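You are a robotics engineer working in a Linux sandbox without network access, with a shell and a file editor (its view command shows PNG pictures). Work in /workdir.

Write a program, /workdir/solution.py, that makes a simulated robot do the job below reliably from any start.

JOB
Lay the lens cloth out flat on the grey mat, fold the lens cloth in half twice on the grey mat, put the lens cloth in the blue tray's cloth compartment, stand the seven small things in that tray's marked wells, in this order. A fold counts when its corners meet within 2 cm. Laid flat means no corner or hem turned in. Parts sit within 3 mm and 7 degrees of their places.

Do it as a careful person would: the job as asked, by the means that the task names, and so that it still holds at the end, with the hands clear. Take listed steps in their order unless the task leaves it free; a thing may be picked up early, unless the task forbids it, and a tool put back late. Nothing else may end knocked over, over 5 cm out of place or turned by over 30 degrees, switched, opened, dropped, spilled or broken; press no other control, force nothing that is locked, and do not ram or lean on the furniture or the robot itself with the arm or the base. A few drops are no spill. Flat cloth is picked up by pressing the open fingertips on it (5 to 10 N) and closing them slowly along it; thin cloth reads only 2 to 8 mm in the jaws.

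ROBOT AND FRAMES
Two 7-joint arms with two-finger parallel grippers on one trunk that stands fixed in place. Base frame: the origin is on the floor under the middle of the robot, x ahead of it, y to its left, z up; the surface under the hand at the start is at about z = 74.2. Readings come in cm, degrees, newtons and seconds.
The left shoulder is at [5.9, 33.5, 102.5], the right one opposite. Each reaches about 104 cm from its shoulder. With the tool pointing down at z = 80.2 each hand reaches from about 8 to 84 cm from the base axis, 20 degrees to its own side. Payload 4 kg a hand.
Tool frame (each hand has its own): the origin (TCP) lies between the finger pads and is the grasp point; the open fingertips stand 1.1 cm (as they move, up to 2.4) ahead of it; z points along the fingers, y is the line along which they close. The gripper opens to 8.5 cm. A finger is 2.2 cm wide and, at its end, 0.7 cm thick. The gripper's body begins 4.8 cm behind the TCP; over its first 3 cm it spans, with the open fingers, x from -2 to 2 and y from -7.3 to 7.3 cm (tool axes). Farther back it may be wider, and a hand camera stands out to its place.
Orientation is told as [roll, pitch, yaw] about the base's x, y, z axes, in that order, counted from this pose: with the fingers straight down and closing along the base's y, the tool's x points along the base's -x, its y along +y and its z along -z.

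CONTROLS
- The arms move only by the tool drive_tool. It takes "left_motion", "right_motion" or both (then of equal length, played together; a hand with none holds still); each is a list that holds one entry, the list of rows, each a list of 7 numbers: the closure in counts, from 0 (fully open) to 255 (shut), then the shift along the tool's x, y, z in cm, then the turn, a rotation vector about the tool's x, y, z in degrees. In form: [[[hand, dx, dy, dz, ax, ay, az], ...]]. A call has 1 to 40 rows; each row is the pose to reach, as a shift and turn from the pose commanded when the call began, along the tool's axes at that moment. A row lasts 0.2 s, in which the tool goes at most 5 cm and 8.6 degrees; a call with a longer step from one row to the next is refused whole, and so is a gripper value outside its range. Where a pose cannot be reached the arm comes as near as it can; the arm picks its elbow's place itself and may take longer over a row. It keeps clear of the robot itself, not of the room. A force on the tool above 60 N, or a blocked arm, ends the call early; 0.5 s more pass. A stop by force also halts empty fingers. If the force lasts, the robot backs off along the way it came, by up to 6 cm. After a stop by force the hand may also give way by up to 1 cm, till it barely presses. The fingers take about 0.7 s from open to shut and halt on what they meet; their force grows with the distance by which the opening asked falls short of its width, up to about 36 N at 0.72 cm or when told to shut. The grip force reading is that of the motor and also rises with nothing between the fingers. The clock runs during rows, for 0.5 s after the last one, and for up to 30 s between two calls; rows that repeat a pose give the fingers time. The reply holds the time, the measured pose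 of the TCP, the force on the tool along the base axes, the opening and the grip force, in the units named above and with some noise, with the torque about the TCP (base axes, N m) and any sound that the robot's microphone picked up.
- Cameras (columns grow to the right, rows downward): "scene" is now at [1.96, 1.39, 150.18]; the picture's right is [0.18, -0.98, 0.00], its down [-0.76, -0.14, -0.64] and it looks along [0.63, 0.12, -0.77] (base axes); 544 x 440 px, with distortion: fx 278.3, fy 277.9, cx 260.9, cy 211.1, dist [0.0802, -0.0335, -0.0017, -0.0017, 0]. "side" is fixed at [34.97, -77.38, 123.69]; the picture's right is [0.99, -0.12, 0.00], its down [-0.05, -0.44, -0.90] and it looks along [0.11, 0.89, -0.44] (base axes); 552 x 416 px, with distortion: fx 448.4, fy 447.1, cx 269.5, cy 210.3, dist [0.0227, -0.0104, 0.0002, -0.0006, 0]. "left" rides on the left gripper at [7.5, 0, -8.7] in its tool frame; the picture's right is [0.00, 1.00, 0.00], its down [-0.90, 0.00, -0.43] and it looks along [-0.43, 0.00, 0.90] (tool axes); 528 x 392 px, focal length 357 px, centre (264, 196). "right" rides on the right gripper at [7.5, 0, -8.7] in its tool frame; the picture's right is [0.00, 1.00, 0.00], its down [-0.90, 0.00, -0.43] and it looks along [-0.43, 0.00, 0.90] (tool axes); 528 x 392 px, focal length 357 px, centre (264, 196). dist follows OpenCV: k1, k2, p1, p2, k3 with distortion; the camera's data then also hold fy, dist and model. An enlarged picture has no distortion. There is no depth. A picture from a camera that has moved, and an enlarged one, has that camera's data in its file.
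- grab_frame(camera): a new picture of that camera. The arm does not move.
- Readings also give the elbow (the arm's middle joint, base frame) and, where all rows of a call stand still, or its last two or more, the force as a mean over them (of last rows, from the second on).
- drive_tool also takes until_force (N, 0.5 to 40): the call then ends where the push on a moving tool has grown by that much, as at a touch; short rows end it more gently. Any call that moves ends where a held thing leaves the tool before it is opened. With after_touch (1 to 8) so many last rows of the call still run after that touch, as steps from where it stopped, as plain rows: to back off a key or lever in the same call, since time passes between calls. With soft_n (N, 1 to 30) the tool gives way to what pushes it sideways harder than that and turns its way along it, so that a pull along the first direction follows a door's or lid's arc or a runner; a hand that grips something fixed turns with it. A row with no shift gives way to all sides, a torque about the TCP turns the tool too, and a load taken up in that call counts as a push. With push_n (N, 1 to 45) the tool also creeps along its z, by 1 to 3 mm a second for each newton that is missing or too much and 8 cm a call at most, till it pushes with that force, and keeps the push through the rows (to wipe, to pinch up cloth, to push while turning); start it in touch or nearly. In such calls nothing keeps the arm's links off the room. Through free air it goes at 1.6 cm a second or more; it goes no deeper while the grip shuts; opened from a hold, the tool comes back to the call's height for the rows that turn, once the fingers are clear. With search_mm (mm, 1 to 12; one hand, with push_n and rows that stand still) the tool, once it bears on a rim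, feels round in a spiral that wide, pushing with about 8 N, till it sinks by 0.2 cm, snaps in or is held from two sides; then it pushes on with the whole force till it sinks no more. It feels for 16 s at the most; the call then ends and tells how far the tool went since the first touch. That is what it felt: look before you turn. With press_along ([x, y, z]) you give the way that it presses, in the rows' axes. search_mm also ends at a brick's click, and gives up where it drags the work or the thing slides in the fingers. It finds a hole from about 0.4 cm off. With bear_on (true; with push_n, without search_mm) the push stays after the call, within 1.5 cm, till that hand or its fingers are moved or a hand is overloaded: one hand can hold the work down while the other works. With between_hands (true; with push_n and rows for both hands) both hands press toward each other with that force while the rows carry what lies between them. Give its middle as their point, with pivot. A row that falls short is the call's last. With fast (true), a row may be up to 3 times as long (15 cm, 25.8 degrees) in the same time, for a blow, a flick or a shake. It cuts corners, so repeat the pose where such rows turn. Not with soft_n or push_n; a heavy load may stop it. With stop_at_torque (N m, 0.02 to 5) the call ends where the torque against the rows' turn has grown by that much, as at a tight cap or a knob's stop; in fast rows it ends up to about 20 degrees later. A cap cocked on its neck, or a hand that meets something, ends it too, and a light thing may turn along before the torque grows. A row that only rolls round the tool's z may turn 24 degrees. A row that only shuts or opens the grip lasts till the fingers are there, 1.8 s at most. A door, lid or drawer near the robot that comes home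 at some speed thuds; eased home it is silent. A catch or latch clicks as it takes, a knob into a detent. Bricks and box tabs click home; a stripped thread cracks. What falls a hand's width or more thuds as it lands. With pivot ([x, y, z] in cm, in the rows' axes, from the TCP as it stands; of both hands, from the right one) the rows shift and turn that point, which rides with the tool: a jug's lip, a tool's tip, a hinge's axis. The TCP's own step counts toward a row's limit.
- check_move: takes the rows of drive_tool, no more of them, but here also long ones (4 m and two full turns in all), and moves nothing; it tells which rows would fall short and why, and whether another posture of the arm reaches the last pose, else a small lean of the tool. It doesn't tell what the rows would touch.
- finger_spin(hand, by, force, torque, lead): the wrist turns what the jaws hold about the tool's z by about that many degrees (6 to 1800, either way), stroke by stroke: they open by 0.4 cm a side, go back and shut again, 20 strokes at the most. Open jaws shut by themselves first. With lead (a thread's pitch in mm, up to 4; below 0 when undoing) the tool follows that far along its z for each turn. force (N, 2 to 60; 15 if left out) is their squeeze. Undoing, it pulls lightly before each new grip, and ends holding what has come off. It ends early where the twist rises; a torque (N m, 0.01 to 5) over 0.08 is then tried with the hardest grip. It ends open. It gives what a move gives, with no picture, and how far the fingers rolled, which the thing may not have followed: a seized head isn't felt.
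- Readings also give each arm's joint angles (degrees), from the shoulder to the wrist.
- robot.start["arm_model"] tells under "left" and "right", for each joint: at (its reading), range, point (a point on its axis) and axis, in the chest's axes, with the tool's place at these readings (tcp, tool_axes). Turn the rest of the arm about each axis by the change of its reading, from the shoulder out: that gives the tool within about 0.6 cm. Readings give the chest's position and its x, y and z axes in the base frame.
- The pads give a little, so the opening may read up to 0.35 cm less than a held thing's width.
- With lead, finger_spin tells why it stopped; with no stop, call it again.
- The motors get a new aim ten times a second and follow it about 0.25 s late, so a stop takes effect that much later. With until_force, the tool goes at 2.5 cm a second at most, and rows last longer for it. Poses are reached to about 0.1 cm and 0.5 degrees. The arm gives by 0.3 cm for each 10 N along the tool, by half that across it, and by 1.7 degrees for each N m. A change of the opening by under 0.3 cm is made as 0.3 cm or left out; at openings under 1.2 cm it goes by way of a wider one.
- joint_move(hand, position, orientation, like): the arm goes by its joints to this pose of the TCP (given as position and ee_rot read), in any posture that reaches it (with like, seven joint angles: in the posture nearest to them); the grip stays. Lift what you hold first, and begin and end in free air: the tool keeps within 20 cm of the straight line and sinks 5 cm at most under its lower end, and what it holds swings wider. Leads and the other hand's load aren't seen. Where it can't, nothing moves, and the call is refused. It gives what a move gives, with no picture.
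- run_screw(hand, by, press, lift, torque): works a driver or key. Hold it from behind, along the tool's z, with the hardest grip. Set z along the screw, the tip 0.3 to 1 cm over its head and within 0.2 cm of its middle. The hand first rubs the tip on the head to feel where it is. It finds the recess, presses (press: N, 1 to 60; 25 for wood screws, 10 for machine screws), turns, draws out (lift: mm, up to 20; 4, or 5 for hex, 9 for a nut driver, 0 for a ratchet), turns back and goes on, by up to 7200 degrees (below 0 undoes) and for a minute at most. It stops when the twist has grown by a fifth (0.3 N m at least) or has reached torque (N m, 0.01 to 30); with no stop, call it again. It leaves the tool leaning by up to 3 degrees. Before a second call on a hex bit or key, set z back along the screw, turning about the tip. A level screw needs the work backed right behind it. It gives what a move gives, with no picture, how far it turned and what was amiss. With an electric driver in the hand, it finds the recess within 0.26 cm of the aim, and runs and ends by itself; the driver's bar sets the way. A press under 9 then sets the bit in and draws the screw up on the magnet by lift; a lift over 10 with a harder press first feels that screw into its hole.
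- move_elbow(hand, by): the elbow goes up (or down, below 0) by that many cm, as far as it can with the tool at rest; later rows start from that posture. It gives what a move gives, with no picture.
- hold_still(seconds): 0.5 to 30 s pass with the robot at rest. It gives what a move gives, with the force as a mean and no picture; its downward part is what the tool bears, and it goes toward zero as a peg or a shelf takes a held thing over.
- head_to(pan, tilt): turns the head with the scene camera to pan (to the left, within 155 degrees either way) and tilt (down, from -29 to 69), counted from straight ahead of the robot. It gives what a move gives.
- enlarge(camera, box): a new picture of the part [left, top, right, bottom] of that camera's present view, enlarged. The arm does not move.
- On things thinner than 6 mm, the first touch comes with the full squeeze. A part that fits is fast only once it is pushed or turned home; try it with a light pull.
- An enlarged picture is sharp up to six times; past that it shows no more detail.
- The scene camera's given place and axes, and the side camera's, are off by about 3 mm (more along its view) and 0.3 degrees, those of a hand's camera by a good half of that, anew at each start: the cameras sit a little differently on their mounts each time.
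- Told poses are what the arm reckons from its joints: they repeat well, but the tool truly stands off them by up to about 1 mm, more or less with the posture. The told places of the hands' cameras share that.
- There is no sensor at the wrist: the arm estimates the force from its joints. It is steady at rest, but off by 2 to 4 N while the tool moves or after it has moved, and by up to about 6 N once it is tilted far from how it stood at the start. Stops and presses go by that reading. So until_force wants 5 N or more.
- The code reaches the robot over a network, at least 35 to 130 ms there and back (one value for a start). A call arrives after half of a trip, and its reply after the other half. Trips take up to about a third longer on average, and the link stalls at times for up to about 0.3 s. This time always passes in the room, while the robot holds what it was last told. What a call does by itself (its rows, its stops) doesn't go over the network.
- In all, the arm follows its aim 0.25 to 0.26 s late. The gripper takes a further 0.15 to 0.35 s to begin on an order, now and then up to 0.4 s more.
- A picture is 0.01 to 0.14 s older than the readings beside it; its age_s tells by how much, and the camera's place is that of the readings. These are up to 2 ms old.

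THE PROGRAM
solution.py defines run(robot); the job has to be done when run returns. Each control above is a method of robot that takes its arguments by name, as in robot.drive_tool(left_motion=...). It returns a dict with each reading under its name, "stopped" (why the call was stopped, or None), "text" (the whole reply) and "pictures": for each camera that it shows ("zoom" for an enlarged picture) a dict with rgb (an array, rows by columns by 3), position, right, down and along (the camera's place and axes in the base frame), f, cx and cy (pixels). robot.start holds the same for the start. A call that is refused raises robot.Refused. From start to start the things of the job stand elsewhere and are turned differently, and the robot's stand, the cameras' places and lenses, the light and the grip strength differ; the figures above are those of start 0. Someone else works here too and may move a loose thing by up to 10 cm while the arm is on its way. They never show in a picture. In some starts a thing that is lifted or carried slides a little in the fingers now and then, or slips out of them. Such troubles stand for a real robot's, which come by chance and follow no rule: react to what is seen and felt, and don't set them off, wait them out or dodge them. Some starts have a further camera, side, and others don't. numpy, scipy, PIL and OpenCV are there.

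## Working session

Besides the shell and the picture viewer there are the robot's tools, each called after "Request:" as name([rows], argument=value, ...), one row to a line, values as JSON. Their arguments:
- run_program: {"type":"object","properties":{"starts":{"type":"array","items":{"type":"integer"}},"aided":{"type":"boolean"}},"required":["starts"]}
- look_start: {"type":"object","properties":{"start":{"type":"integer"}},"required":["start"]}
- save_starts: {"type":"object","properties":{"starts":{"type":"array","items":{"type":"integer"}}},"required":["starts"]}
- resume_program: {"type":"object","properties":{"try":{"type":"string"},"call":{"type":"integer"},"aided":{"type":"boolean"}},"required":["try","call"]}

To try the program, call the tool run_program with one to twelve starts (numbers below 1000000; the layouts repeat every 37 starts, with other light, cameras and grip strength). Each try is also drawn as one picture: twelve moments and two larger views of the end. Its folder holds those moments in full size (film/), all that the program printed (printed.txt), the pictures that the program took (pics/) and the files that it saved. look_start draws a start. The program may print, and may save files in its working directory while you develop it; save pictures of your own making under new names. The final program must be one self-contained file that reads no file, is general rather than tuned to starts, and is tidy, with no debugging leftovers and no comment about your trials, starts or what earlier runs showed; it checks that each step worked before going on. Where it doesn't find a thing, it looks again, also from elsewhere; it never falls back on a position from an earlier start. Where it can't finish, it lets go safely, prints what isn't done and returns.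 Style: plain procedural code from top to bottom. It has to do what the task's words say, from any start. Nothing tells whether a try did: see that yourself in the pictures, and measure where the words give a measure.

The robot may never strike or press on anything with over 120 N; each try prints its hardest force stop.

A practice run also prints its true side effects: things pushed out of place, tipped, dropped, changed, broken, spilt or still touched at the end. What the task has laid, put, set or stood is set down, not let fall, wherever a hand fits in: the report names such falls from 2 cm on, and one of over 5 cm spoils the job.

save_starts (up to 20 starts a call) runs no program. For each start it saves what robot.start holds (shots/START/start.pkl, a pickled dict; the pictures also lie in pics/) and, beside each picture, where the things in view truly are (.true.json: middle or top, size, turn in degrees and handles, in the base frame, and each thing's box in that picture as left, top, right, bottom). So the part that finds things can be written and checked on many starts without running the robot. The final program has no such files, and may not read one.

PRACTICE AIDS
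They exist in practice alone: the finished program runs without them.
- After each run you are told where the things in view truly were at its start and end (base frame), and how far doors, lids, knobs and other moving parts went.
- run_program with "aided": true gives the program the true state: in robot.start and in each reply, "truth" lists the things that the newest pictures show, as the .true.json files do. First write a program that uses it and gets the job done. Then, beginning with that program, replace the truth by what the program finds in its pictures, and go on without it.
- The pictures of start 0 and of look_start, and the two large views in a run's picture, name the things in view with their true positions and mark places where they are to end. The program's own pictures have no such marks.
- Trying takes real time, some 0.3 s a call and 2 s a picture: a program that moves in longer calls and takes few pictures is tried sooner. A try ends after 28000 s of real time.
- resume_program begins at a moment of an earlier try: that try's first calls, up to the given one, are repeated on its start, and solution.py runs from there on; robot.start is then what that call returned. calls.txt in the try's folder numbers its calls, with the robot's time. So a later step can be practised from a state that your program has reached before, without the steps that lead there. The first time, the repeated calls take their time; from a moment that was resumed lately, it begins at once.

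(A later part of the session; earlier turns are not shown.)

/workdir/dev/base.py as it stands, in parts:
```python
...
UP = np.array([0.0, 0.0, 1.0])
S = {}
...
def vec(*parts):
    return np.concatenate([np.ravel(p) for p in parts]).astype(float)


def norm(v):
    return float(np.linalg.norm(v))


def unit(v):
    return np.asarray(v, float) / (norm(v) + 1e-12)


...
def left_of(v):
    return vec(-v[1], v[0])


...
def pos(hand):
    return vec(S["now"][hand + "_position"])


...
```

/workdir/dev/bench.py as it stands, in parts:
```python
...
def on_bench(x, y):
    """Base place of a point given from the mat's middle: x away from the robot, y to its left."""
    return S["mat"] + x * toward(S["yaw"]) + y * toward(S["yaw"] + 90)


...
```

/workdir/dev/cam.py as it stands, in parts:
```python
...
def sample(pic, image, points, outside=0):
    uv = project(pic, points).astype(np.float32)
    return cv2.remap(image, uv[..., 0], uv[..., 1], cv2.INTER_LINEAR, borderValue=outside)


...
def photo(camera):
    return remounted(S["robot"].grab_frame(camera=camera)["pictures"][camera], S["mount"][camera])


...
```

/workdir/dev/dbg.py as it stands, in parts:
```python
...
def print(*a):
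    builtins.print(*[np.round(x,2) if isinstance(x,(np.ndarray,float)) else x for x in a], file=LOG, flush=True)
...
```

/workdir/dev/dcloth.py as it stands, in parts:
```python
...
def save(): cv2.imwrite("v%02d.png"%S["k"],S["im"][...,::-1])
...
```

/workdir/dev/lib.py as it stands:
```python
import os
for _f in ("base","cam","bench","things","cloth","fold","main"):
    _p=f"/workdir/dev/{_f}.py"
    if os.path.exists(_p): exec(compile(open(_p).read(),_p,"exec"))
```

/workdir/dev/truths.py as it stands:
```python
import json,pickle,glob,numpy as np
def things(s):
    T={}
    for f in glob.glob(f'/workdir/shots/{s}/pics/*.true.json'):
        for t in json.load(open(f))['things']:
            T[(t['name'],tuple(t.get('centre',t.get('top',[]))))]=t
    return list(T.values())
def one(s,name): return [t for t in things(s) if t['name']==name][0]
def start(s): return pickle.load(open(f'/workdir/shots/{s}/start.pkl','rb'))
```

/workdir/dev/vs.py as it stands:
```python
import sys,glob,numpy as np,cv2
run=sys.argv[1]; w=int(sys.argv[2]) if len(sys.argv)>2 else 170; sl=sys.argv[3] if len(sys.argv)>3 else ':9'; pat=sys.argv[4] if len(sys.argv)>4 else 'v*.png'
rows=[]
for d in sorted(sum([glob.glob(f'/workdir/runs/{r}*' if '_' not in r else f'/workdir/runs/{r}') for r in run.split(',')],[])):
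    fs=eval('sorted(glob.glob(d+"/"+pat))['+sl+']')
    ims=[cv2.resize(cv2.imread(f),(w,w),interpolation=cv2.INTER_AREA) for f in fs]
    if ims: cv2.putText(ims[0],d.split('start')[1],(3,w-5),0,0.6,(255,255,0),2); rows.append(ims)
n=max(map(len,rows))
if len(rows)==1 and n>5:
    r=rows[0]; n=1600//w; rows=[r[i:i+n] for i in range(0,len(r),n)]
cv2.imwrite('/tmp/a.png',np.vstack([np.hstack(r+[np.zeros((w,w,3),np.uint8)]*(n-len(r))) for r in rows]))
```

Request:
run_program(starts=[0,3,6,13,16,20,22,28,7,26], aided=true)

```text
start 0: the program ran to its end; ended at 847 s after 370 calls; force stops 0; side effects: none; picture: runs/026_start0/film.png
truly, at the start (base frame, cm): lens cloth middle [63.8, 38.0, 76.0], its own corners [[57.3, 46.6, 74.1], [63.3, 41.2, 74.1], [70.9, 26.2, 74.2], [58.8, 32.6, 74.1]], 21% lying open; grey mat top [51.5, 9.5, 74.2], turned -90.0 degrees; blue tray's cloth compartment top [44.8, -22.5, 74.4], turned -90.0 degrees; air blower middle [45.8, 51.6, 79.2], turned 19.0 degrees; lens fluid bottle middle [48.0, 37.0, 78.6], turned 124.0 degrees; swab tube middle [37.9, 32.6, 78.5], turned -2.0 degrees; pen torch middle [35.8, 38.6, 78.1], turned -118.0 degrees; lens brush middle [45.4, 31.4, 78.4], turned -97.0 degrees; cover glass box middle [40.7, 44.9, 76.5], turned 140.0 degrees; cover glass box middle [37.7, 51.7, 76.5], turned 155.0 degrees; lens care tray middle [50.0, -22.5, 75.7], turned -90.0 degrees
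truly, at the end (base frame, cm): lens cloth middle [56.4, 10.2, 74.6], its own corners [[66.5, -3.8, 74.4], [44.7, -3.6, 74.4], [46.0, 23.6, 74.4], [64.8, 22.9, 75.3]], 78% lying open; grey mat top [51.5, 9.5, 74.2], turned -90.0 degrees; blue tray's cloth compartment top [44.8, -22.5, 74.4], turned -90.0 degrees; air blower middle [45.8, 51.6, 79.2], turned 19.0 degrees; lens fluid bottle middle [48.0, 37.0, 78.6], turned 124.0 degrees; swab tube middle [37.9, 32.6, 78.5], turned -2.0 degrees; pen torch middle [35.8, 38.6, 78.1], turned -118.0 degrees; lens brush middle [45.4, 31.4, 78.4], turned -97.0 degrees; cover glass box middle [40.7, 44.9, 76.5], turned 140.0 degrees; cover glass box middle [37.7, 51.7, 76.5], turned 155.0 degrees; lens care tray middle [50.0, -22.5, 75.7], turned -90.0 degrees

start 3: the program ran to its end; ended at 748 s after 326 calls; force stops 0; side effects: none; picture: runs/026_start3/film.png
truly, at the start (base frame, cm): lens cloth middle [67.0, 28.2, 75.9], its own corners [[61.4, 36.9, 74.1], [68.5, 30.5, 74.1], [72.9, 15.4, 74.1], [63.7, 25.0, 76.2]], 20% lying open; grey mat top [51.5, -5.5, 74.2], turned -90.0 degrees; blue tray's cloth compartment top [44.8, -37.5, 74.4], turned -90.0 degrees; air blower middle [49.9, 32.1, 79.2], turned -85.0 degrees; lens fluid bottle middle [42.6, 27.9, 78.6], turned -23.0 degrees; swab tube middle [37.2, 18.6, 78.5], turned -102.0 degrees; pen torch middle [35.2, 23.0, 78.1], turned -118.0 degrees; lens brush middle [44.2, 23.0, 78.4], turned -74.0 degrees; cover glass box middle [48.1, 17.1, 76.5], turned -14.0 degrees; cover glass box middle [37.0, 38.6, 76.5], turned 97.0 degrees
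truly, at the end (base frame, cm): lens cloth middle [49.0, -5.1, 74.4], its own corners [[64.7, -16.5, 74.3], [37.4, -21.5, 74.5], [33.1, 6.8, 75.2], [57.7, 7.8, 74.3]], 94% lying open; grey mat top [51.5, -5.5, 74.2], turned -90.0 degrees; blue tray's cloth compartment top [44.8, -37.5, 74.4], turned -90.0 degrees; air blower middle [49.9, 32.1, 79.2], turned -85.0 degrees; lens fluid bottle middle [42.6, 27.9, 78.6], turned -23.0 degrees; swab tube middle [37.2, 18.6, 78.5], turned -102.0 degrees; pen torch middle [35.2, 23.0, 78.1], turned -118.0 degrees; lens brush middle [44.2, 23.0, 78.4], turned -74.0 degrees; cover glass box middle [48.1, 17.1, 76.5], turned -14.0 degrees; cover glass box middle [37.0, 38.6, 76.5], turned 97.0 degrees; lens care tray middle [50.0, -37.5, 75.7], turned -90.0 degrees

start 6: the program ran to its end; ended at 873 s after 360 calls; force stops 1, the hardest at 61 N; side effects: none; picture: runs/026_start6/film.png
truly, at the start (base frame, cm): lens cloth middle [71.9, 15.4, 75.6], its own corners [[66.6, 22.5, 74.1], [73.5, 17.1, 74.1], [80.7, 5.2, 74.1], [70.6, 16.3, 76.9]], 20% lying open; grey mat top [61.5, -15.5, 74.2], turned -90.0 degrees; blue tray's cloth compartment top [54.8, -47.5, 74.4], turned -90.0 degrees; air blower middle [48.5, 37.4, 79.2], turned -154.0 degrees; lens fluid bottle middle [53.5, 20.0, 78.6], turned 158.0 degrees; swab tube middle [53.9, 11.9, 78.5], turned 113.0 degrees; pen torch middle [44.6, 8.8, 78.1], turned -119.0 degrees; lens brush middle [58.0, 10.6, 78.4], turned -112.0 degrees; cover glass box middle [46.9, 17.4, 76.5], turned 51.0 degrees; cover glass box middle [59.4, 29.1, 76.5], turned -157.0 degrees; lens care tray middle [60.0, -47.5, 75.7], turned -90.0 degrees
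truly, at the end (base frame, cm): lens cloth middle [75.9, -14.1, 75.3], its own corners [[77.1, -32.2, 76.2], [72.0, -16.0, 74.6], [75.5, 3.3, 76.7], [76.4, -13.4, 74.2]], 21% lying open; grey mat top [61.5, -15.5, 74.2], turned -90.0 degrees; blue tray's cloth compartment top [54.5, -48.2, 74.4], turned -91.0 degrees; air blower middle [48.5, 37.4, 79.2], turned -154.0 degrees; lens fluid bottle middle [53.5, 20.0, 78.6], turned 158.0 degrees; swab tube middle [53.9, 11.9, 78.5], turned 113.0 degrees; pen torch middle [44.6, 8.8, 78.1], turned -119.0 degrees; lens brush middle [58.0, 10.6, 78.4], turned -112.0 degrees; cover glass box middle [46.9, 17.4, 76.5], turned 51.0 degrees; cover glass box middle [59.4, 29.1, 76.5], turned -157.0 degrees; lens care tray middle [59.7, -48.4, 75.7], turned -91.0 degrees

start 13: the program ran to its end; ended at 712 s after 341 calls; force stops 0; side effects: none; picture: runs/026_start13/film.png
truly, at the start (base frame, cm): lens cloth middle [54.5, 2.5, 75.7], its own corners [[54.9, 10.6, 74.1], [57.7, 1.9, 75.3], [55.9, -11.0, 74.3], [59.7, -3.8, 74.1]], 21% lying open; grey mat top [51.5, -25.5, 74.2], turned -90.0 degrees; blue tray's cloth compartment top [44.8, -57.5, 74.4], turned -90.0 degrees; air blower middle [49.5, 12.9, 79.2], turned 113.0 degrees; lens fluid bottle middle [34.7, 18.4, 78.6], turned 114.0 degrees; swab tube middle [41.1, 7.6, 78.5], turned 12.0 degrees; pen torch middle [41.5, 3.3, 78.1], turned -108.0 degrees; lens brush middle [49.7, -2.0, 78.4], turned -58.0 degrees; cover glass box middle [33.9, -2.2, 76.5], turned -66.0 degrees; cover glass box middle [41.9, 22.0, 76.5], turned 45.0 degrees; lens care tray middle [50.0, -57.5, 75.7], turned -90.0 degrees
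truly, at the end (base frame, cm): lens cloth middle [64.3, -26.3, 75.0], its own corners [[64.4, -44.3, 74.3], [58.4, -22.9, 74.3], [64.8, -7.9, 74.3], [55.4, -26.8, 74.3]], 33% lying open; grey mat top [51.5, -25.5, 74.2], turned -90.0 degrees; blue tray's cloth compartment top [44.8, -57.5, 74.4], turned -90.0 degrees; air blower middle [49.5, 12.9, 79.2], turned 113.0 degrees; lens fluid bottle middle [34.7, 18.4, 78.6], turned 114.0 degrees; swab tube middle [41.1, 7.6, 78.5], turned 12.0 degrees; pen torch middle [41.5, 3.3, 78.1], turned -108.0 degrees; lens brush middle [49.7, -2.0, 78.4], turned -58.0 degrees; cover glass box middle [33.9, -2.2, 76.5], turned -66.0 degrees; cover glass box middle [41.9, 22.0, 76.5], turned 45.0 degrees; lens care tray middle [50.0, -57.5, 75.7], turned -90.0 degrees

start 16: the program ran to its end; ended at 314 s after 142 calls; force stops 0; side effects: none; picture: runs/026_start16/film.png
truly, at the start (base frame, cm): lens cloth middle [51.0, 35.7, 76.0], its own corners [[49.6, 45.0, 74.1], [53.1, 37.7, 74.1], [55.9, 21.9, 74.3], [46.9, 39.2, 76.9]], 20% lying open; grey mat top [41.5, 4.5, 74.2], turned -90.0 degrees; blue tray's cloth compartment top [34.8, -27.5, 74.4], turned -90.0 degrees; air blower middle [48.4, 51.1, 79.2], turned 44.0 degrees; lens fluid bottle middle [29.2, 53.0, 78.6], turned 93.0 degrees; swab tube middle [24.3, 27.1, 78.5], turned -132.0 degrees; pen torch middle [26.0, 33.2, 78.1], turned -105.0 degrees; lens brush middle [35.5, 29.7, 78.4], turned -60.0 degrees; cover glass box middle [30.4, 38.9, 76.5], turned 121.0 degrees; cover glass box middle [39.3, 31.5, 76.5], turned -83.0 degrees; bench bin middle [80.0, 61.0, 78.2], turned -93.0 degrees; lens care tray middle [40.0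, -27.5, 75.7], turned -90.0 degrees
truly, at the end (base frame, cm): lens cloth middle [49.6, 2.6, 75.6], its own corners [[63.9, 7.4, 74.9], [40.9, 9.4, 75.4], [36.6, 0.8, 74.3], [43.2, -3.3, 74.6]], 34% lying open; grey mat top [41.5, 4.5, 74.2], turned -90.0 degrees; blue tray's cloth compartment top [34.8, -27.5, 74.4], turned -90.0 degrees; air blower middle [48.4, 51.1, 79.2], turned 44.0 degrees; lens fluid bottle middle [29.2, 53.0, 78.6], turned 93.0 degrees; swab tube middle [24.3, 27.1, 78.5], turned -132.0 degrees; pen torch middle [26.0, 33.2, 78.1], turned -105.0 degrees; lens brush middle [35.5, 29.7, 78.4], turned -60.0 degrees; cover glass box middle [30.4, 38.9, 76.5], turned 121.0 degrees; cover glass box middle [39.3, 31.5, 76.5], turned -83.0 degrees; lens care tray middle [40.0, -27.5, 75.7], turned -90.0 degrees

start 20: the program ran to its end; ended at 894 s after 365 calls; force stops 0; side effects: none; picture: runs/026_start20/film.png
truly, at the start (base frame, cm): lens cloth middle [68.3, 29.1, 75.4], its own corners [[69.2, 37.8, 74.1], [71.5, 31.1, 74.1], [73.3, 15.0, 74.1], [61.5, 28.8, 74.1]], 26% lying open; grey mat top [56.5, -5.5, 74.2], turned -90.0 degrees; blue tray's cloth compartment top [49.8, -37.5, 74.4], turned -90.0 degrees; air blower middle [55.3, 45.1, 79.2], turned 89.0 degrees; lens fluid bottle middle [50.8, 30.9, 78.6], turned 178.0 degrees; swab tube middle [50.7, 18.3, 78.5], turned -124.0 degrees; pen torch middle [46.5, 24.1, 78.1], turned -87.0 degrees; lens brush middle [37.6, 19.1, 78.4], turned -90.0 degrees; cover glass box middle [51.7, 25.6, 76.5], turned 21.0 degrees; cover glass box middle [43.1, 31.8, 76.5], turned 26.0 degrees; lens care tray middle [55.0, -37.5, 75.7], turned -90.0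 degrees
truly, at the end (base frame, cm): lens cloth middle [67.7, -3.6, 75.1], its own corners [[72.7, 11.2, 74.8], [61.4, -7.1, 74.4], [69.9, -21.5, 74.3], [61.4, 3.3, 75.4]], 29% lying open; grey mat top [56.5, -5.5, 74.2], turned -90.0 degrees; blue tray's cloth compartment top [49.7, -37.9, 74.4], turned -91.0 degrees; air blower middle [55.3, 45.1, 79.2], turned 89.0 degrees; lens fluid bottle middle [50.8, 30.9, 78.6], turned 178.0 degrees; swab tube middle [50.7, 18.3, 78.5], turned -124.0 degrees; pen torch middle [46.5, 24.1, 78.1], turned -87.0 degrees; lens brush middle [37.6, 19.1, 78.4], turned -90.0 degrees; cover glass box middle [51.7, 25.6, 76.5], turned 21.0 degrees; cover glass box middle [43.1, 31.8, 76.5], turned 26.0 degrees; lens care tray middle [54.9, -37.9, 75.7], turned -91.0 degrees

start 22: the program ran to its end; ended at 348 s after 148 calls; force stops 0; side effects: none; picture: runs/026_start22/film.png
truly, at the start (base frame, cm): lens cloth middle [52.3, 25.0, 75.7], its own corners [[49.9, 33.1, 74.1], [54.0, 23.9, 74.1], [60.8, 14.2, 74.1], [47.4, 21.5, 74.1]], 22% lying open; grey mat top [41.5, -10.5, 74.2], turned -90.0 degrees; blue tray's cloth compartment top [34.8, -42.5, 74.4], turned -90.0 degrees; air blower middle [39.9, 25.4, 79.2], turned 159.0 degrees; lens fluid bottle middle [33.0, 18.7, 78.6], turned -142.0 degrees; swab tube middle [23.8, 12.0, 78.5], turned 29.0 degrees; pen torch middle [38.5, 17.8, 78.1], turned -82.0 degrees; lens brush middle [31.7, 11.8, 78.4], turned -71.0 degrees; cover glass box middle [40.0, 13.0, 76.5], turned 172.0 degrees; cover glass box middle [30.7, 32.3, 76.5], turned -91.0 degrees; lens care tray middle [40.0, -42.5, 75.7], turned -90.0 degrees; bench bin middle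 [80.0, 46.0, 78.2], turned -93.0 degrees
truly, at the end (base frame, cm): lens cloth middle [40.8, -10.0, 74.3], its own corners [[26.1, -24.4, 74.3], [55.2, -25.1, 74.3], [55.8, 4.6, 75.3], [26.8, 4.6, 74.3]], 100% lying open; grey mat top [41.5, -10.5, 74.2], turned -90.0 degrees; blue tray's cloth compartment top [34.8, -42.5, 74.4], turned -90.0 degrees; air blower middle [39.9, 25.4, 79.2], turned 159.0 degrees; lens fluid bottle middle [33.0, 18.7, 78.6], turned -142.0 degrees; swab tube middle [23.8, 12.0, 78.5], turned 29.0 degrees; pen torch middle [38.5, 17.8, 78.1], turned -82.0 degrees; lens brush middle [31.7, 11.8, 78.4], turned -71.0 degrees; cover glass box middle [40.0, 13.0, 76.5], turned 172.0 degrees; cover glass box middle [30.7, 32.3, 76.5], turned -91.0 degrees; lens care tray middle [40.0, -42.5, 75.7], turned -90.0 degrees

start 28: the program ran to its end; ended at 777 s after 342 calls; force stops 0; side effects: none; picture: runs/026_start28/film.png
truly, at the start (base frame, cm): lens cloth middle [58.3, 39.1, 75.7], its own corners [[55.3, 45.5, 74.1], [60.1, 39.4, 74.1], [64.7, 27.4, 74.1], [55.2, 37.5, 75.8]], 20% lying open; grey mat top [46.5, 4.5, 74.2], turned -90.0 degrees; blue tray's cloth compartment top [39.8, -27.5, 74.4], turned -90.0 degrees; air blower middle [37.2, 45.8, 79.2], turned 10.0 degrees; lens fluid bottle middle [39.1, 38.1, 78.6], turned 106.0 degrees; swab tube middle [40.8, 55.6, 78.5], turned 175.0 degrees; pen torch middle [28.8, 30.1, 78.1], turned -99.0 degrees; lens brush middle [41.1, 31.4, 78.4], turned -61.0 degrees; cover glass box middle [30.0, 53.2, 76.5], turned -69.0 degrees; cover glass box middle [30.0, 35.5, 76.5], turned -134.0 degrees
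truly, at the end (base frame, cm): lens cloth middle [41.7, 2.5, 74.6], its own corners [[54.7, -13.9, 74.3], [31.5, -8.8, 74.6], [31.6, 18.1, 74.3], [55.2, 14.3, 75.4]], 88% lying open; grey mat top [46.5, 4.5, 74.2], turned -90.0 degrees; blue tray's cloth compartment top [39.8, -27.5, 74.4], turned -90.0 degrees; air blower middle [37.2, 45.8, 79.2], turned 10.0 degrees; lens fluid bottle middle [39.1, 38.1, 78.6], turned 106.0 degrees; swab tube middle [40.8, 55.6, 78.5], turned 175.0 degrees; pen torch middle [28.8, 30.1, 78.1], turned -99.0 degrees; lens brush middle [41.1, 31.4, 78.4], turned -61.0 degrees; cover glass box middle [30.0, 53.2, 76.5], turned -69.0 degrees; cover glass box middle [30.0, 35.5, 76.5], turned -134.0 degrees; lens care tray middle [45.0, -27.5, 75.7], turned -90.0 degrees

start 7: the program ran to its end; ended at 861 s after 360 calls; force stops 0; side effects: none; picture: runs/026_start7/film.png
truly, at the start (base frame, cm): lens cloth middle [65.7, 24.0, 76.2], its own corners [[64.5, 32.8, 74.1], [69.0, 26.8, 74.1], [72.4, 12.1, 74.1], [63.7, 27.9, 78.8]], 21% lying open; grey mat top [56.5, -10.5, 74.2], turned -90.0 degrees; blue tray's cloth compartment top [49.8, -42.5, 74.4], turned -90.0 degrees; air blower middle [53.8, 32.8, 79.2], turned -156.0 degrees; lens fluid bottle middle [54.1, 41.6, 78.6], turned -14.0 degrees; swab tube middle [48.7, 18.0, 78.5], turned 109.0 degrees; pen torch middle [40.8, 12.5, 78.1], turned -115.0 degrees; lens brush middle [45.1, 11.8, 78.4], turned -71.0 degrees; cover glass box middle [54.5, 18.3, 76.5], turned 27.0 degrees; cover glass box middle [40.6, 21.4, 76.5], turned 101.0 degrees; lens care tray middle [55.0, -42.5, 75.7], turned -90.0 degrees
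truly, at the end (base frame, cm): lens cloth middle [45.3, -9.8, 74.6], its own corners [[39.9, 4.2, 74.7], [56.2, 4.8, 74.7], [58.7, -23.0, 75.4], [41.4, -24.8, 74.3]], 73% lying open; grey mat top [56.5, -10.5, 74.2], turned -90.0 degrees; blue tray's cloth compartment top [49.8, -42.5, 74.4], turned -90.0 degrees; air blower middle [53.8, 32.8, 79.2], turned -156.0 degrees; lens fluid bottle middle [54.1, 41.6, 78.6], turned -14.0 degrees; swab tube middle [48.7, 18.0, 78.5], turned 109.0 degrees; pen torch middle [40.8, 12.5, 78.1], turned -115.0 degrees; lens brush middle [45.1, 11.8, 78.4], turned -71.0 degrees; cover glass box middle [54.5, 18.3, 76.5], turned 27.0 degrees; cover glass box middle [40.6, 21.4, 76.5], turned 101.0 degrees; lens care tray middle [55.0, -42.5, 75.7], turned -90.0 degrees

start 26: the program ran to its end; ended at 769 s after 335 calls; force stops 0; side effects: none; picture: runs/026_start26/film.png
truly, at the start (base frame, cm): lens cloth middle [52.1, 20.7, 75.8], its own corners [[52.1, 29.0, 74.1], [54.5, 20.3, 74.3], [52.1, 7.1, 74.3], [57.5, 15.1, 75.1]], 21% lying open; grey mat top [41.5, -5.5, 74.2], turned -90.0 degrees; blue tray's cloth compartment top [34.8, -37.5, 74.4], turned -90.0 degrees; air blower middle [52.7, 44.4, 79.2], turned 11.0 degrees; lens fluid bottle middle [33.1, 45.2, 78.6], turned 137.0 degrees; swab tube middle [25.1, 20.4, 78.5], turned 178.0 degrees; pen torch middle [36.1, 19.9, 78.1], turned -79.0 degrees; lens brush middle [30.1, 16.7, 78.4], turned -70.0 degrees; cover glass box middle [31.1, 29.7, 76.5], turned -44.0 degrees; cover glass box middle [27.3, 45.0, 76.5], turned -110.0 degrees; bench bin middle [80.0, 51.0, 78.2], turned -93.0 degrees
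truly, at the end (base frame, cm): lens cloth middle [32.8, -5.5, 74.6], its own corners [[23.2, 9.2, 74.3], [45.7, 8.5, 74.3], [46.2, -20.0, 75.2], [20.9, -19.6, 74.1]], 84% lying open; grey mat top [41.5, -5.5, 74.2], turned -90.0 degrees; blue tray's cloth compartment top [34.8, -37.5, 74.4], turned -90.0 degrees; air blower middle [52.7, 44.4, 79.2], turned 11.0 degrees; lens fluid bottle middle [33.1, 45.2, 78.6], turned 137.0 degrees; swab tube middle [25.1, 20.4, 78.5], turned 178.0 degrees; pen torch middle [36.1, 19.9, 78.1], turned -79.0 degrees; lens brush middle [30.1, 16.7, 78.4], turned -70.0 degrees; cover glass box middle [31.1, 29.7, 76.5], turned -44.0 degrees; cover glass box middle [27.3, 45.0, 76.5], turned -110.0 degrees; lens care tray middle [40.0, -37.5, 75.7], turned -90.0 degrees
```

```bash
cd /workdir; for d in runs/026*; do echo $d $(tail -1 $d/log.txt); done; python3 dev/vs.py 026 150 :10
```

```text
runs/026_start0 #370 t=846 rt=2815 flat False
runs/026_start13 #341 t=712 rt=2356 flat False
runs/026_start16 #142 t=314 rt=888 flat False
runs/026_start20 #365 t=894 rt=3257 flat False
runs/026_start22 #148 t=348 rt=944 flat True
runs/026_start26 #335 t=769 rt=2400 flat False
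runs/026_start28 #342 t=777 rt=2529 flat False
runs/026_start3 #326 t=748 rt=2116 flat False
runs/026_start6 #360 t=873 rt=2808 flat False
runs/026_start7 #360 t=861 rt=2753 flat False
```

View /tmp/a.png

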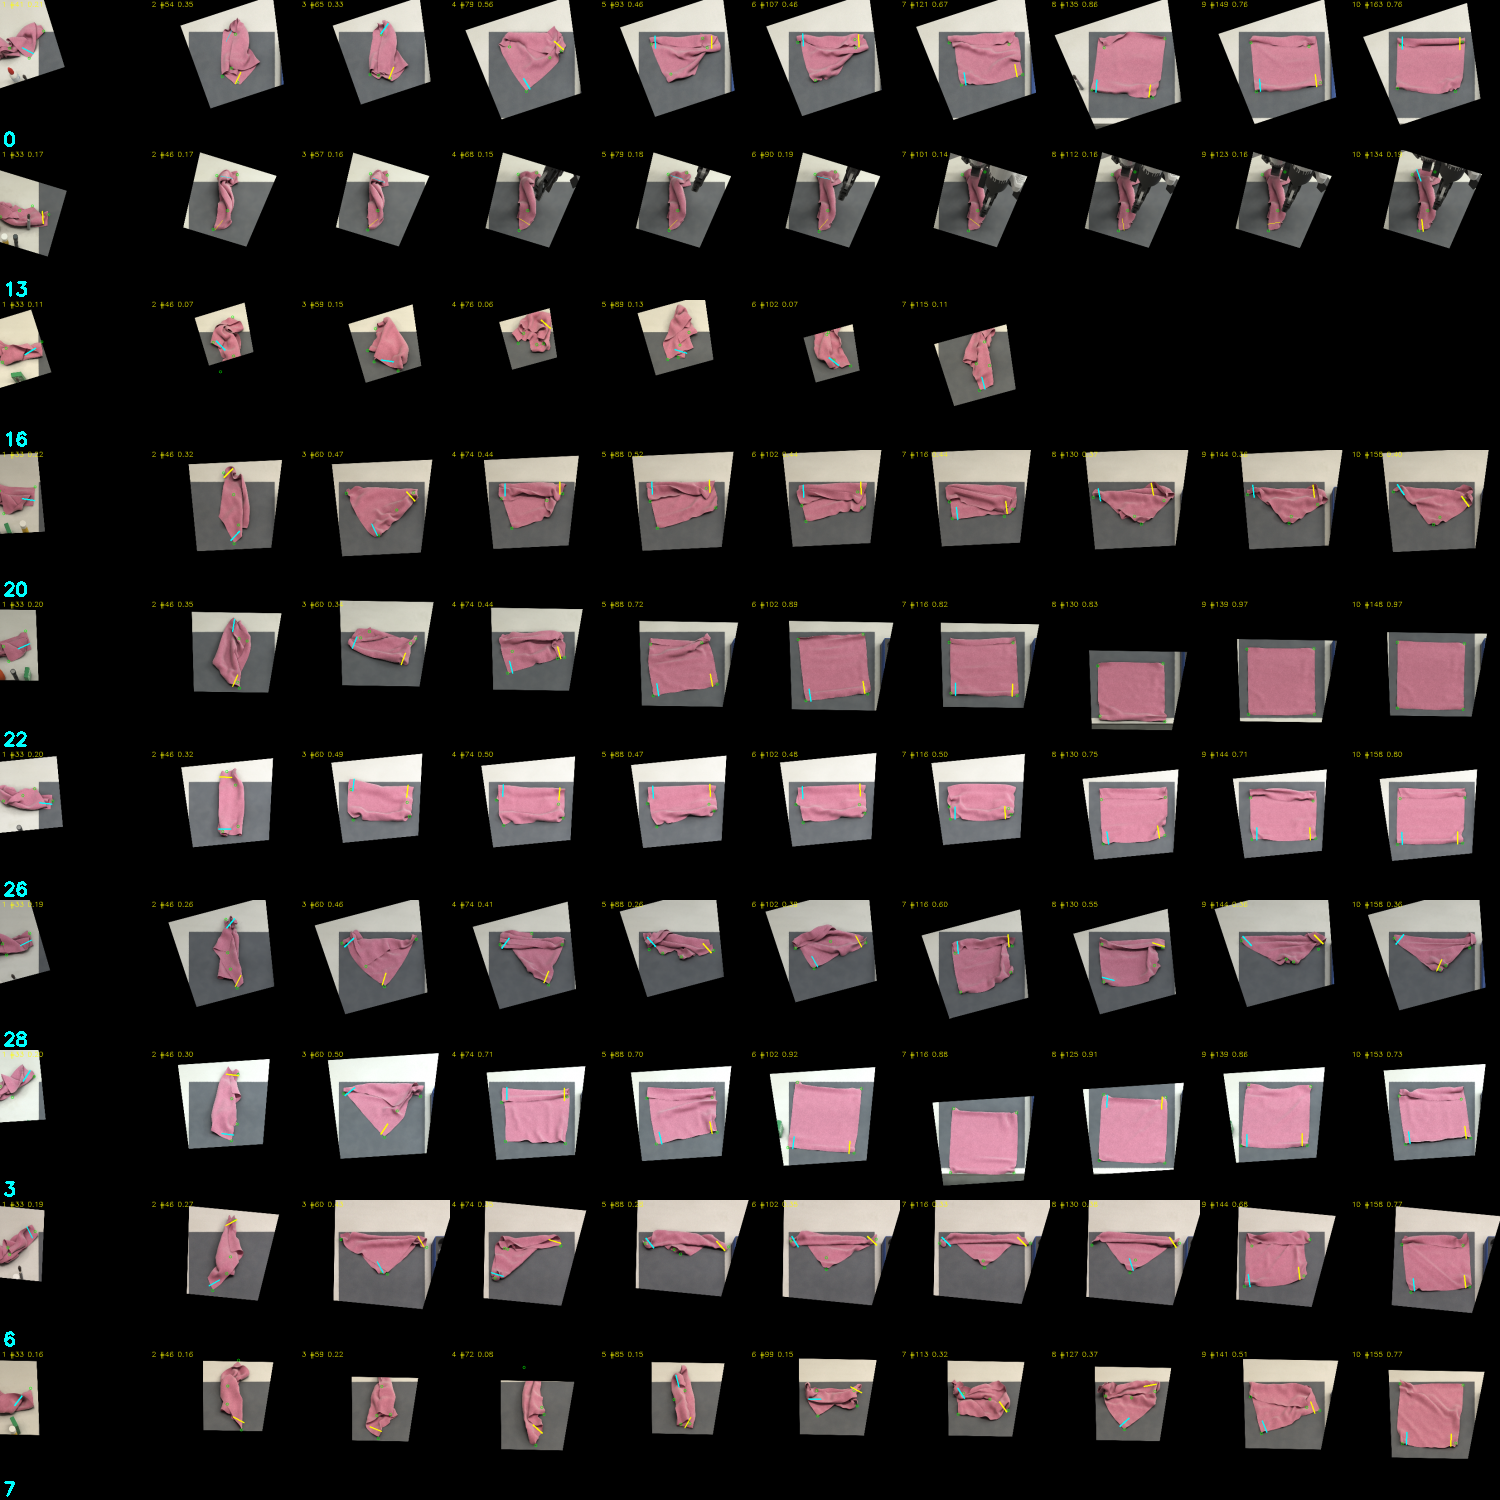

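```bash
cd /workdir; head -24 runs/026_start13/log.txt | cut -c1-230; echo; grep -h "    #" runs/026*/log.txt | sed 's/#[0-9]*//; s/row [0-9]*/row N/; s/[0-9]\+\.[0-9]*/X/g' | cut -c1-120 | sort | uniq -c | sort -rn | head -20; grep -h "pinch" runs/026*/log.txt | awk '{for(i=1;i<=NF;i++) if($i=="w") print ($(i+1)>0.06)}' | sort | uniq -c;  grep -h "pinch" runs/026*/log.txt | awk '$NF>0.6' | wc -l
```

```text
#30 t=67 rt=91 bench
#33 t=69 rt=95 see 1 share 0.17 size [ 9.07 23.28] gaps [0.64 3.22 1.74 1.36] 0.21 [[3.4, 36.0], [6.2, 27.3], [4.4, 14.4], [8.2, 21.6]]
   pinch right [ 3.24 17.08] -266 [-0.  0.] cost 0 w 0.29 err 0.01
   lay [0.29]
#46 t=100 rt=201 see 2 share 0.17 size [26.5   8.45] gaps [1.6  0.04 2.85 0.91] 0.21 [[-2.2, 8.1], [6.3, 1.7], [22.1, -2.5], [21.7, 6.5]]
    #47 drive_tool stopped in row 13 (left hand): the arm was blocked (arm near the other arm); the commanded pose is now the mea stops so far: 1
    #48 drive_tool  stops so far: 1
    #49 drive_tool stopped in row 1 (left hand): the arm was blocked (arm near the other arm); the commanded pose is now the meas stops so far: 2
    #50 drive_tool  stops so far: 2
    #51 drive_tool  stops so far: 2
   pinch left [21.02  2.33] -189 [39.47 -6.48] cost 60 w 0.0 err 4.71
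   pinch right [-0.2   5.65] -309 [0. 0.] cost 60 w 0.0 err 4.79
    #52 drive_tool  stops so far: 2
    #53 drive_tool  stops so far: 2
    #54 drive_tool  stops so far: 2
    #55 drive_tool  stops so far: 2
#57 t=121 rt=244 see 3 share 0.16 size [26.69  8.05] gaps [1.84 2.33 3.04 1.31] 0.2 [[-2.3, 6.0], [6.3, 1.7], [21.8, -2.5], [22.5, 4.9]]
    #58 drive_tool  the right wrist leant on something, up to 14 N stops so far: 2
    #59 drive_tool  stops so far: 2
    #60 drive_tool stopped in row 2 (left hand): the arm was blocked (arm near the other arm); the commanded pose is now the meas stops so far: 3
    #61 drive_tool  stops so far: 3
    #62 drive_tool  stops so far: 3
   pinch left [19.69  1.24] -200 [ 32.01 -11.45] cost 66 w 0.0 err 2.67
   pinch right [0.75 3.74] -320 [0. 0.] cost 45 w 0.0 err 2.89

    197      drive_tool  stops so far: 4
    111      drive_tool stopped in row N (left hand): the force on the tool changed by as much as was asked; the commanded pose 
    111      drive_tool  stops so far: 1, the hardest at 61 N
     83      drive_tool stopped in row N (right hand): the force on the tool changed by as much as was asked; the commanded pose
     83      drive_tool  stops so far: 3, the hardest at 61 N
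     26      drive_tool  stops so far: 3
      8      drive_tool stopped in row N (right hand): the held thing left the tool; the commanded pose is now the measured one
      7      drive_tool  stops so far: 2
      6      drive_tool stopped in row N (left hand): the arm was blocked (arm near the other arm); the commanded pose is now th
      5      drive_tool stopped in row N (left hand): the held thing left the tool; the commanded pose is now the measured one
      1      drive_tool stopped in row N (right hand): the held thing left the tool; the commanded pose is now the measured one 
      1      drive_tool stopped in row N (right hand): the force on the tool passed its limit at 61 N (the readings are from aft
      1      drive_tool stopped in row N (left hand): the held thing left the tool; the commanded pose is now the measured one s
      1      drive_tool  the right wrist leant on something, up to 14 N stops so far: 2
      1      drive_tool  the right forearm leant on something, up to 8 N
      1      drive_tool  the left wrist leant on something, up to 7 N
      1      drive_tool  stops so far: 1
     19 0
    334 1
18
```

```bash
cd /workdir; sed -n '/see 5 /,/see 15 /p' runs/026_start3/log.txt | grep -v "until\|stopped in"| cut -c1-200; python3 dev/vs.py 026_start3,026_start28,026_start26,026_start0,026_start7 195 10:18
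```

```text
#88 t=211 rt=555 see 5 share 0.7 size [24.8 30.8] gaps [0.4  3.98 5.4  1.52] 0.71 [[11.7, 15.4], [12.1, -13.4], [-3.2, -15.6], [-8.5, 11.1]]
   pinch left [-5.91  9.33] -78 [ 0. -0.] cost 0 w 0.24 err 0.06
   pinch right [ -1.24 -12.97] -258 [-0.  0.] cost 0 w 0.33 err 0.1
   lay [0.24, 0.11]
   two: span 28.26 -11.59 1 14
#102 t=244 rt=657 see 6 share 0.92 size [29.55 29.89] gaps [1.06 0.38 0.94 0.2 ] 0.96 [[-10.0, 19.3], [-12.5, -9.9], [16.0, -13.1], [18.7, 15.2]]
   pinch left [-7.92 16.81] -95 [-0. -0.] cost 0 w 0.24 err 0.11
   pinch right [-9.99 -7.94] -275 [0. 0.] cost 0 w 0.29 err 0.04
   lay [0.24, 0.29]
   two: span 24.48 4.7 -1 -18
#116 t=280 rt=778 see 7 share 0.88 size [28.62 29.61] gaps [0.68 1.03 1.83 1.33] 0.91 [[-21.1, 13.8], [-21.3, -14.3], [5.3, -15.5], [7.1, 12.3]]
   drag [[5.2, 11.0], [3.9, -14.2]] [[7.0, 0.3], [7.0, -0.3]]
#125 t=297 rt=818 see 8 share 0.91 size [29.45 29.65] gaps [1.46 1.1  0.65 0.77] 0.94 [[-15.7, 14.4], [-16.8, -14.7], [12.1, -15.0], [13.3, 12.3]]
   pinch left [10.3  10.78] -91 [-0. -0.] cost 0 w 0.29 err 0.03
   pinch right [  9.68 -13.44] -271 [0. 0.] cost 0 w 0.24 err 0.05
   lay [0.29, 0.2]
   two: span 26.21 1.24 1 14
#139 t=332 rt=912 see 9 share 0.86 size [28.57 29.52] gaps [1.75 0.82 2.24 0.16] 0.89 [[-9.3, 17.9], [-9.0, -11.3], [16.9, -12.8], [17.7, 14.6]]
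   pinch left [-7.05 15.3 ] -89 [ 0. -0.] cost 0 w 0.24 err 0.08
   pinch right [-6.66 -9.09] -269 [-0.  0.] cost 0 w 1.12 err 0.04
   lay [0.24, 0.2]
   two: span 24.32 -0.82 1 14
#153 t=364 rt=995 see 10 share 0.73 size [24.66 29.52] gaps [1.08 1.04 0.05 2.52] 0.76 [[12.7, 14.3], [11.3, -13.1], [-5.9, -17.3], [-8.7, 11.6]]
   pinch left [-5.7   9.83] -84 [ 0. -0.] cost 0 w 0.2 err 0.08
   pinch right [ -3.44 -14.97] -264 [-0.  0.] cost 0 w 0.29 err 0.1
   lay [0.2, 0.29]
   two: span 25.43 -5.63 -1 -18
#167 t=399 rt=1099 see 11 share 0.86 size [27.65 29.7 ] gaps [1.83 0.9  0.71 0.91] 0.89 [[4.4, 16.2], [6.9, -11.9], [-19.6, -13.9], [-22.1, 14.5]]
   drag [[3.6, 15.2], [5.7, -10.0]] [[7.0, 0.3], [7.0, -0.3]]
#176 t=416 rt=1145 see 12 share 0.91 size [29.28 29.6 ] gaps [0.77 0.55 0.82 0.44] 0.96 [[11.3, 16.9], [13.0, -12.2], [-16.0, -14.2], [-17.6, 14.9]]
   pinch left [ 9.15 14.26] -86 [ 0. -0.] cost 0 w 0.24 err 0.34
   pinch right [ 10.88 -10.15] -266 [-0.  0.] cost 0 w 0.2 err 0.14
   lay [0.24, 0.2]
   two: span 24.22 -4.03 1 14
#190 t=446 rt=1235 see 13 share 0.85 size [26.49 29.64] gaps [1.46 0.67 0.56 0.23] 0.88 [[13.7, 14.6], [16.1, -13.9], [-10.7, -15.0], [-11.2, 13.9]]
   pinch left [-8.76 11.65] -88 [ 0. -0.] cost 0 w 0.24 err 0.06
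   pinch right [ -7.92 -12.9 ] -268 [-0.  0.] cost 0 w 0.24 err 0.08
   lay [0.24, 0.24]
   two: span 24.72 -1.64 -1 -18
#204 t=479 rt=1342 see 14 share 0.85 size [27.04 29.5 ] gaps [0.95 1.71 0.28 0.65] 0.86 [[4.0, 16.8], [5.7, -11.8], [-21.0, -13.6], [-20.6, 15.2]]
   drag [[3.0, 14.6], [4.0, -10.4]] [[7.0, 0.3], [7.0, -0.3]]
#213 t=497 rt=1381 see 15 share 0.91 size [28.26 29.75] gaps [0.59 0.89 0.28 0.47] 0.95 [[10.8, 17.4], [12.1, -12.1], [-16.7, -13.6], [-17.6, 15.3]]
```

View /tmp/a.png

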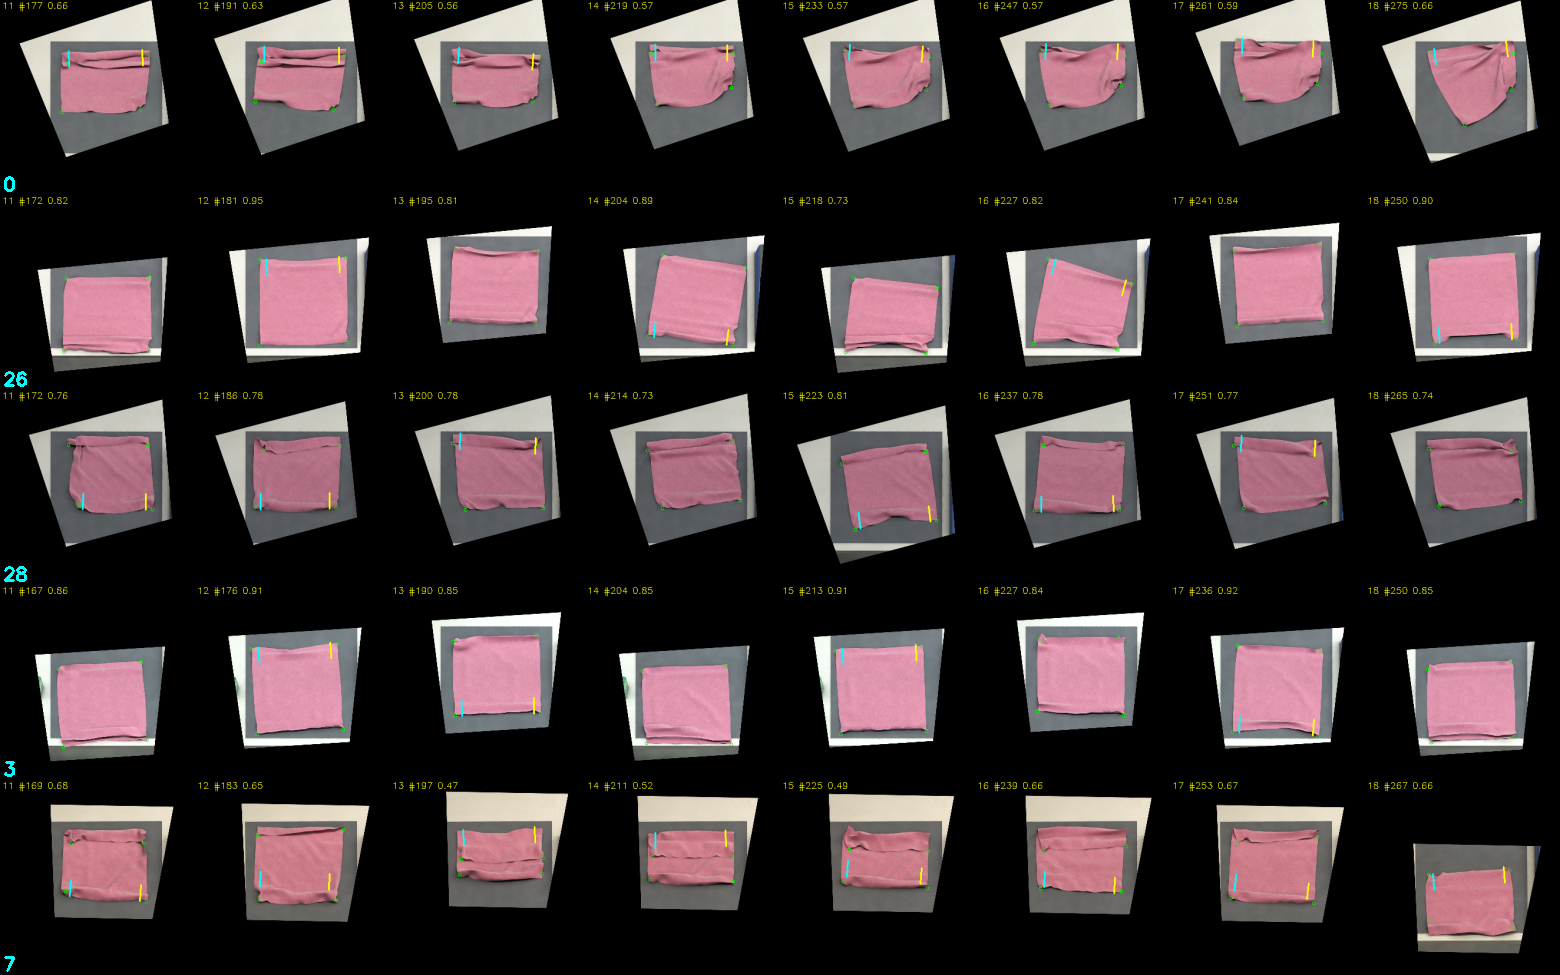

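```bash
cd /workdir; python3 - <<'E'
import sys,pickle,glob; sys.path.insert(0,'dev')
from lib import *
from truths import *
from PIL import Image
out=[]
for s in range(37):
    st=start(s); p=st['pictures']['scene']; rgb=p['rgb'].astype(np.float32); m=np.array(one(s,'grey mat')['top'][:2]); S.update(mat=m,yaw=-45 if s==5 else 0)
    tab=sample(p,rgb,np.array([[vec(on_bench(x,y),74) for x in np.arange(-20,45,2.)] for y in np.arange(-60,60,2.)])).reshape(-1,3)
    l=tab.sum(1); w=tab[(l>np.percentile(l,55))&(l<np.percentile(l,85))].mean(0)
    def col(name,dz=0):
        t=one(s,name); return sample(p,rgb,(np.array(t['centre'])+dz*UP)[None,None])[0,0]/w
    c=col('lens cloth'); b=col('air blower',-1.5); f=col('lens fluid bottle',3.6)
    out.append(vec(w,c,(c[0]-c[1])/c[0],(c[2]-c[1])/c[0],(b[0]-b[1])/b[0],(b[2]-b[1])/b[0],(f[0]-f[1])/f[0],(f[2]-f[1])/f[0]))
np.set_printoptions(precision=2,suppress=True,linewidth=200); print(np.percentile(out,[0,10,50,90,100],axis=0))
Z=pickle.load(open('runs/026_start0/Z.pkl','rb')); ims=[]
for nm,(t,p) in Z.items():
    c=np.array(t['centre']); side=left_of(unit(p['position'][:2]-c[:2]))
    u,z=np.meshgrid(np.arange(-3,3,0.025),np.arange(85.5,73,-0.025)); g=np.stack([c[0]+u*side[0],c[1]+u*side[1],z],-1)
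    im=sample(p,p['rgb'],g)
    for k in range(0,12): y=int((85.5-74-k)/0.025); cv2.line(im,(0,y),(12,y),(255,0,255),1); cv2.putText(im,str(k),(14,y+4),0,0.4,(255,0,255),1)
    for k in (-2,-1,0,1,2): cv2.line(im,(120+40*k,0),(120+40*k,12),(255,0,255),1)
    ims.append(im); print(nm, np.degrees(np.arctan2(p['position'][2]-78,norm(p['position'][:2]-c[:2]))))
Image.fromarray(np.hstack(ims)).save('/tmp/a.png')
E
```

```text
[[129.14 131.04 120.02   0.43   0.2    0.28   0.3    0.11   0.52  -0.2    0.12  -0.04]
 [170.16 171.09 161.95   0.52   0.3    0.37   0.33   0.12   0.54  -0.19   0.37  -0.04]
 [197.82 195.22 186.13   0.79   0.51   0.61   0.37   0.14   0.56  -0.17   0.6   -0.03]
 [231.44 228.32 214.94   0.96   0.63   0.76   0.46   0.16   0.57  -0.16   0.67  -0.01]
 [245.23 249.54 244.08   1.     0.67   0.8    0.54   0.19   0.58  -0.15   0.69  -0.  ]]
air blower 19.442968941543022
lens fluid bottle 21.647679350713748
swab tube 22.552712057350227
pen torch 21.501322771288347
lens brush 22.690028295274082
cover glass box 19.488229439845867
```

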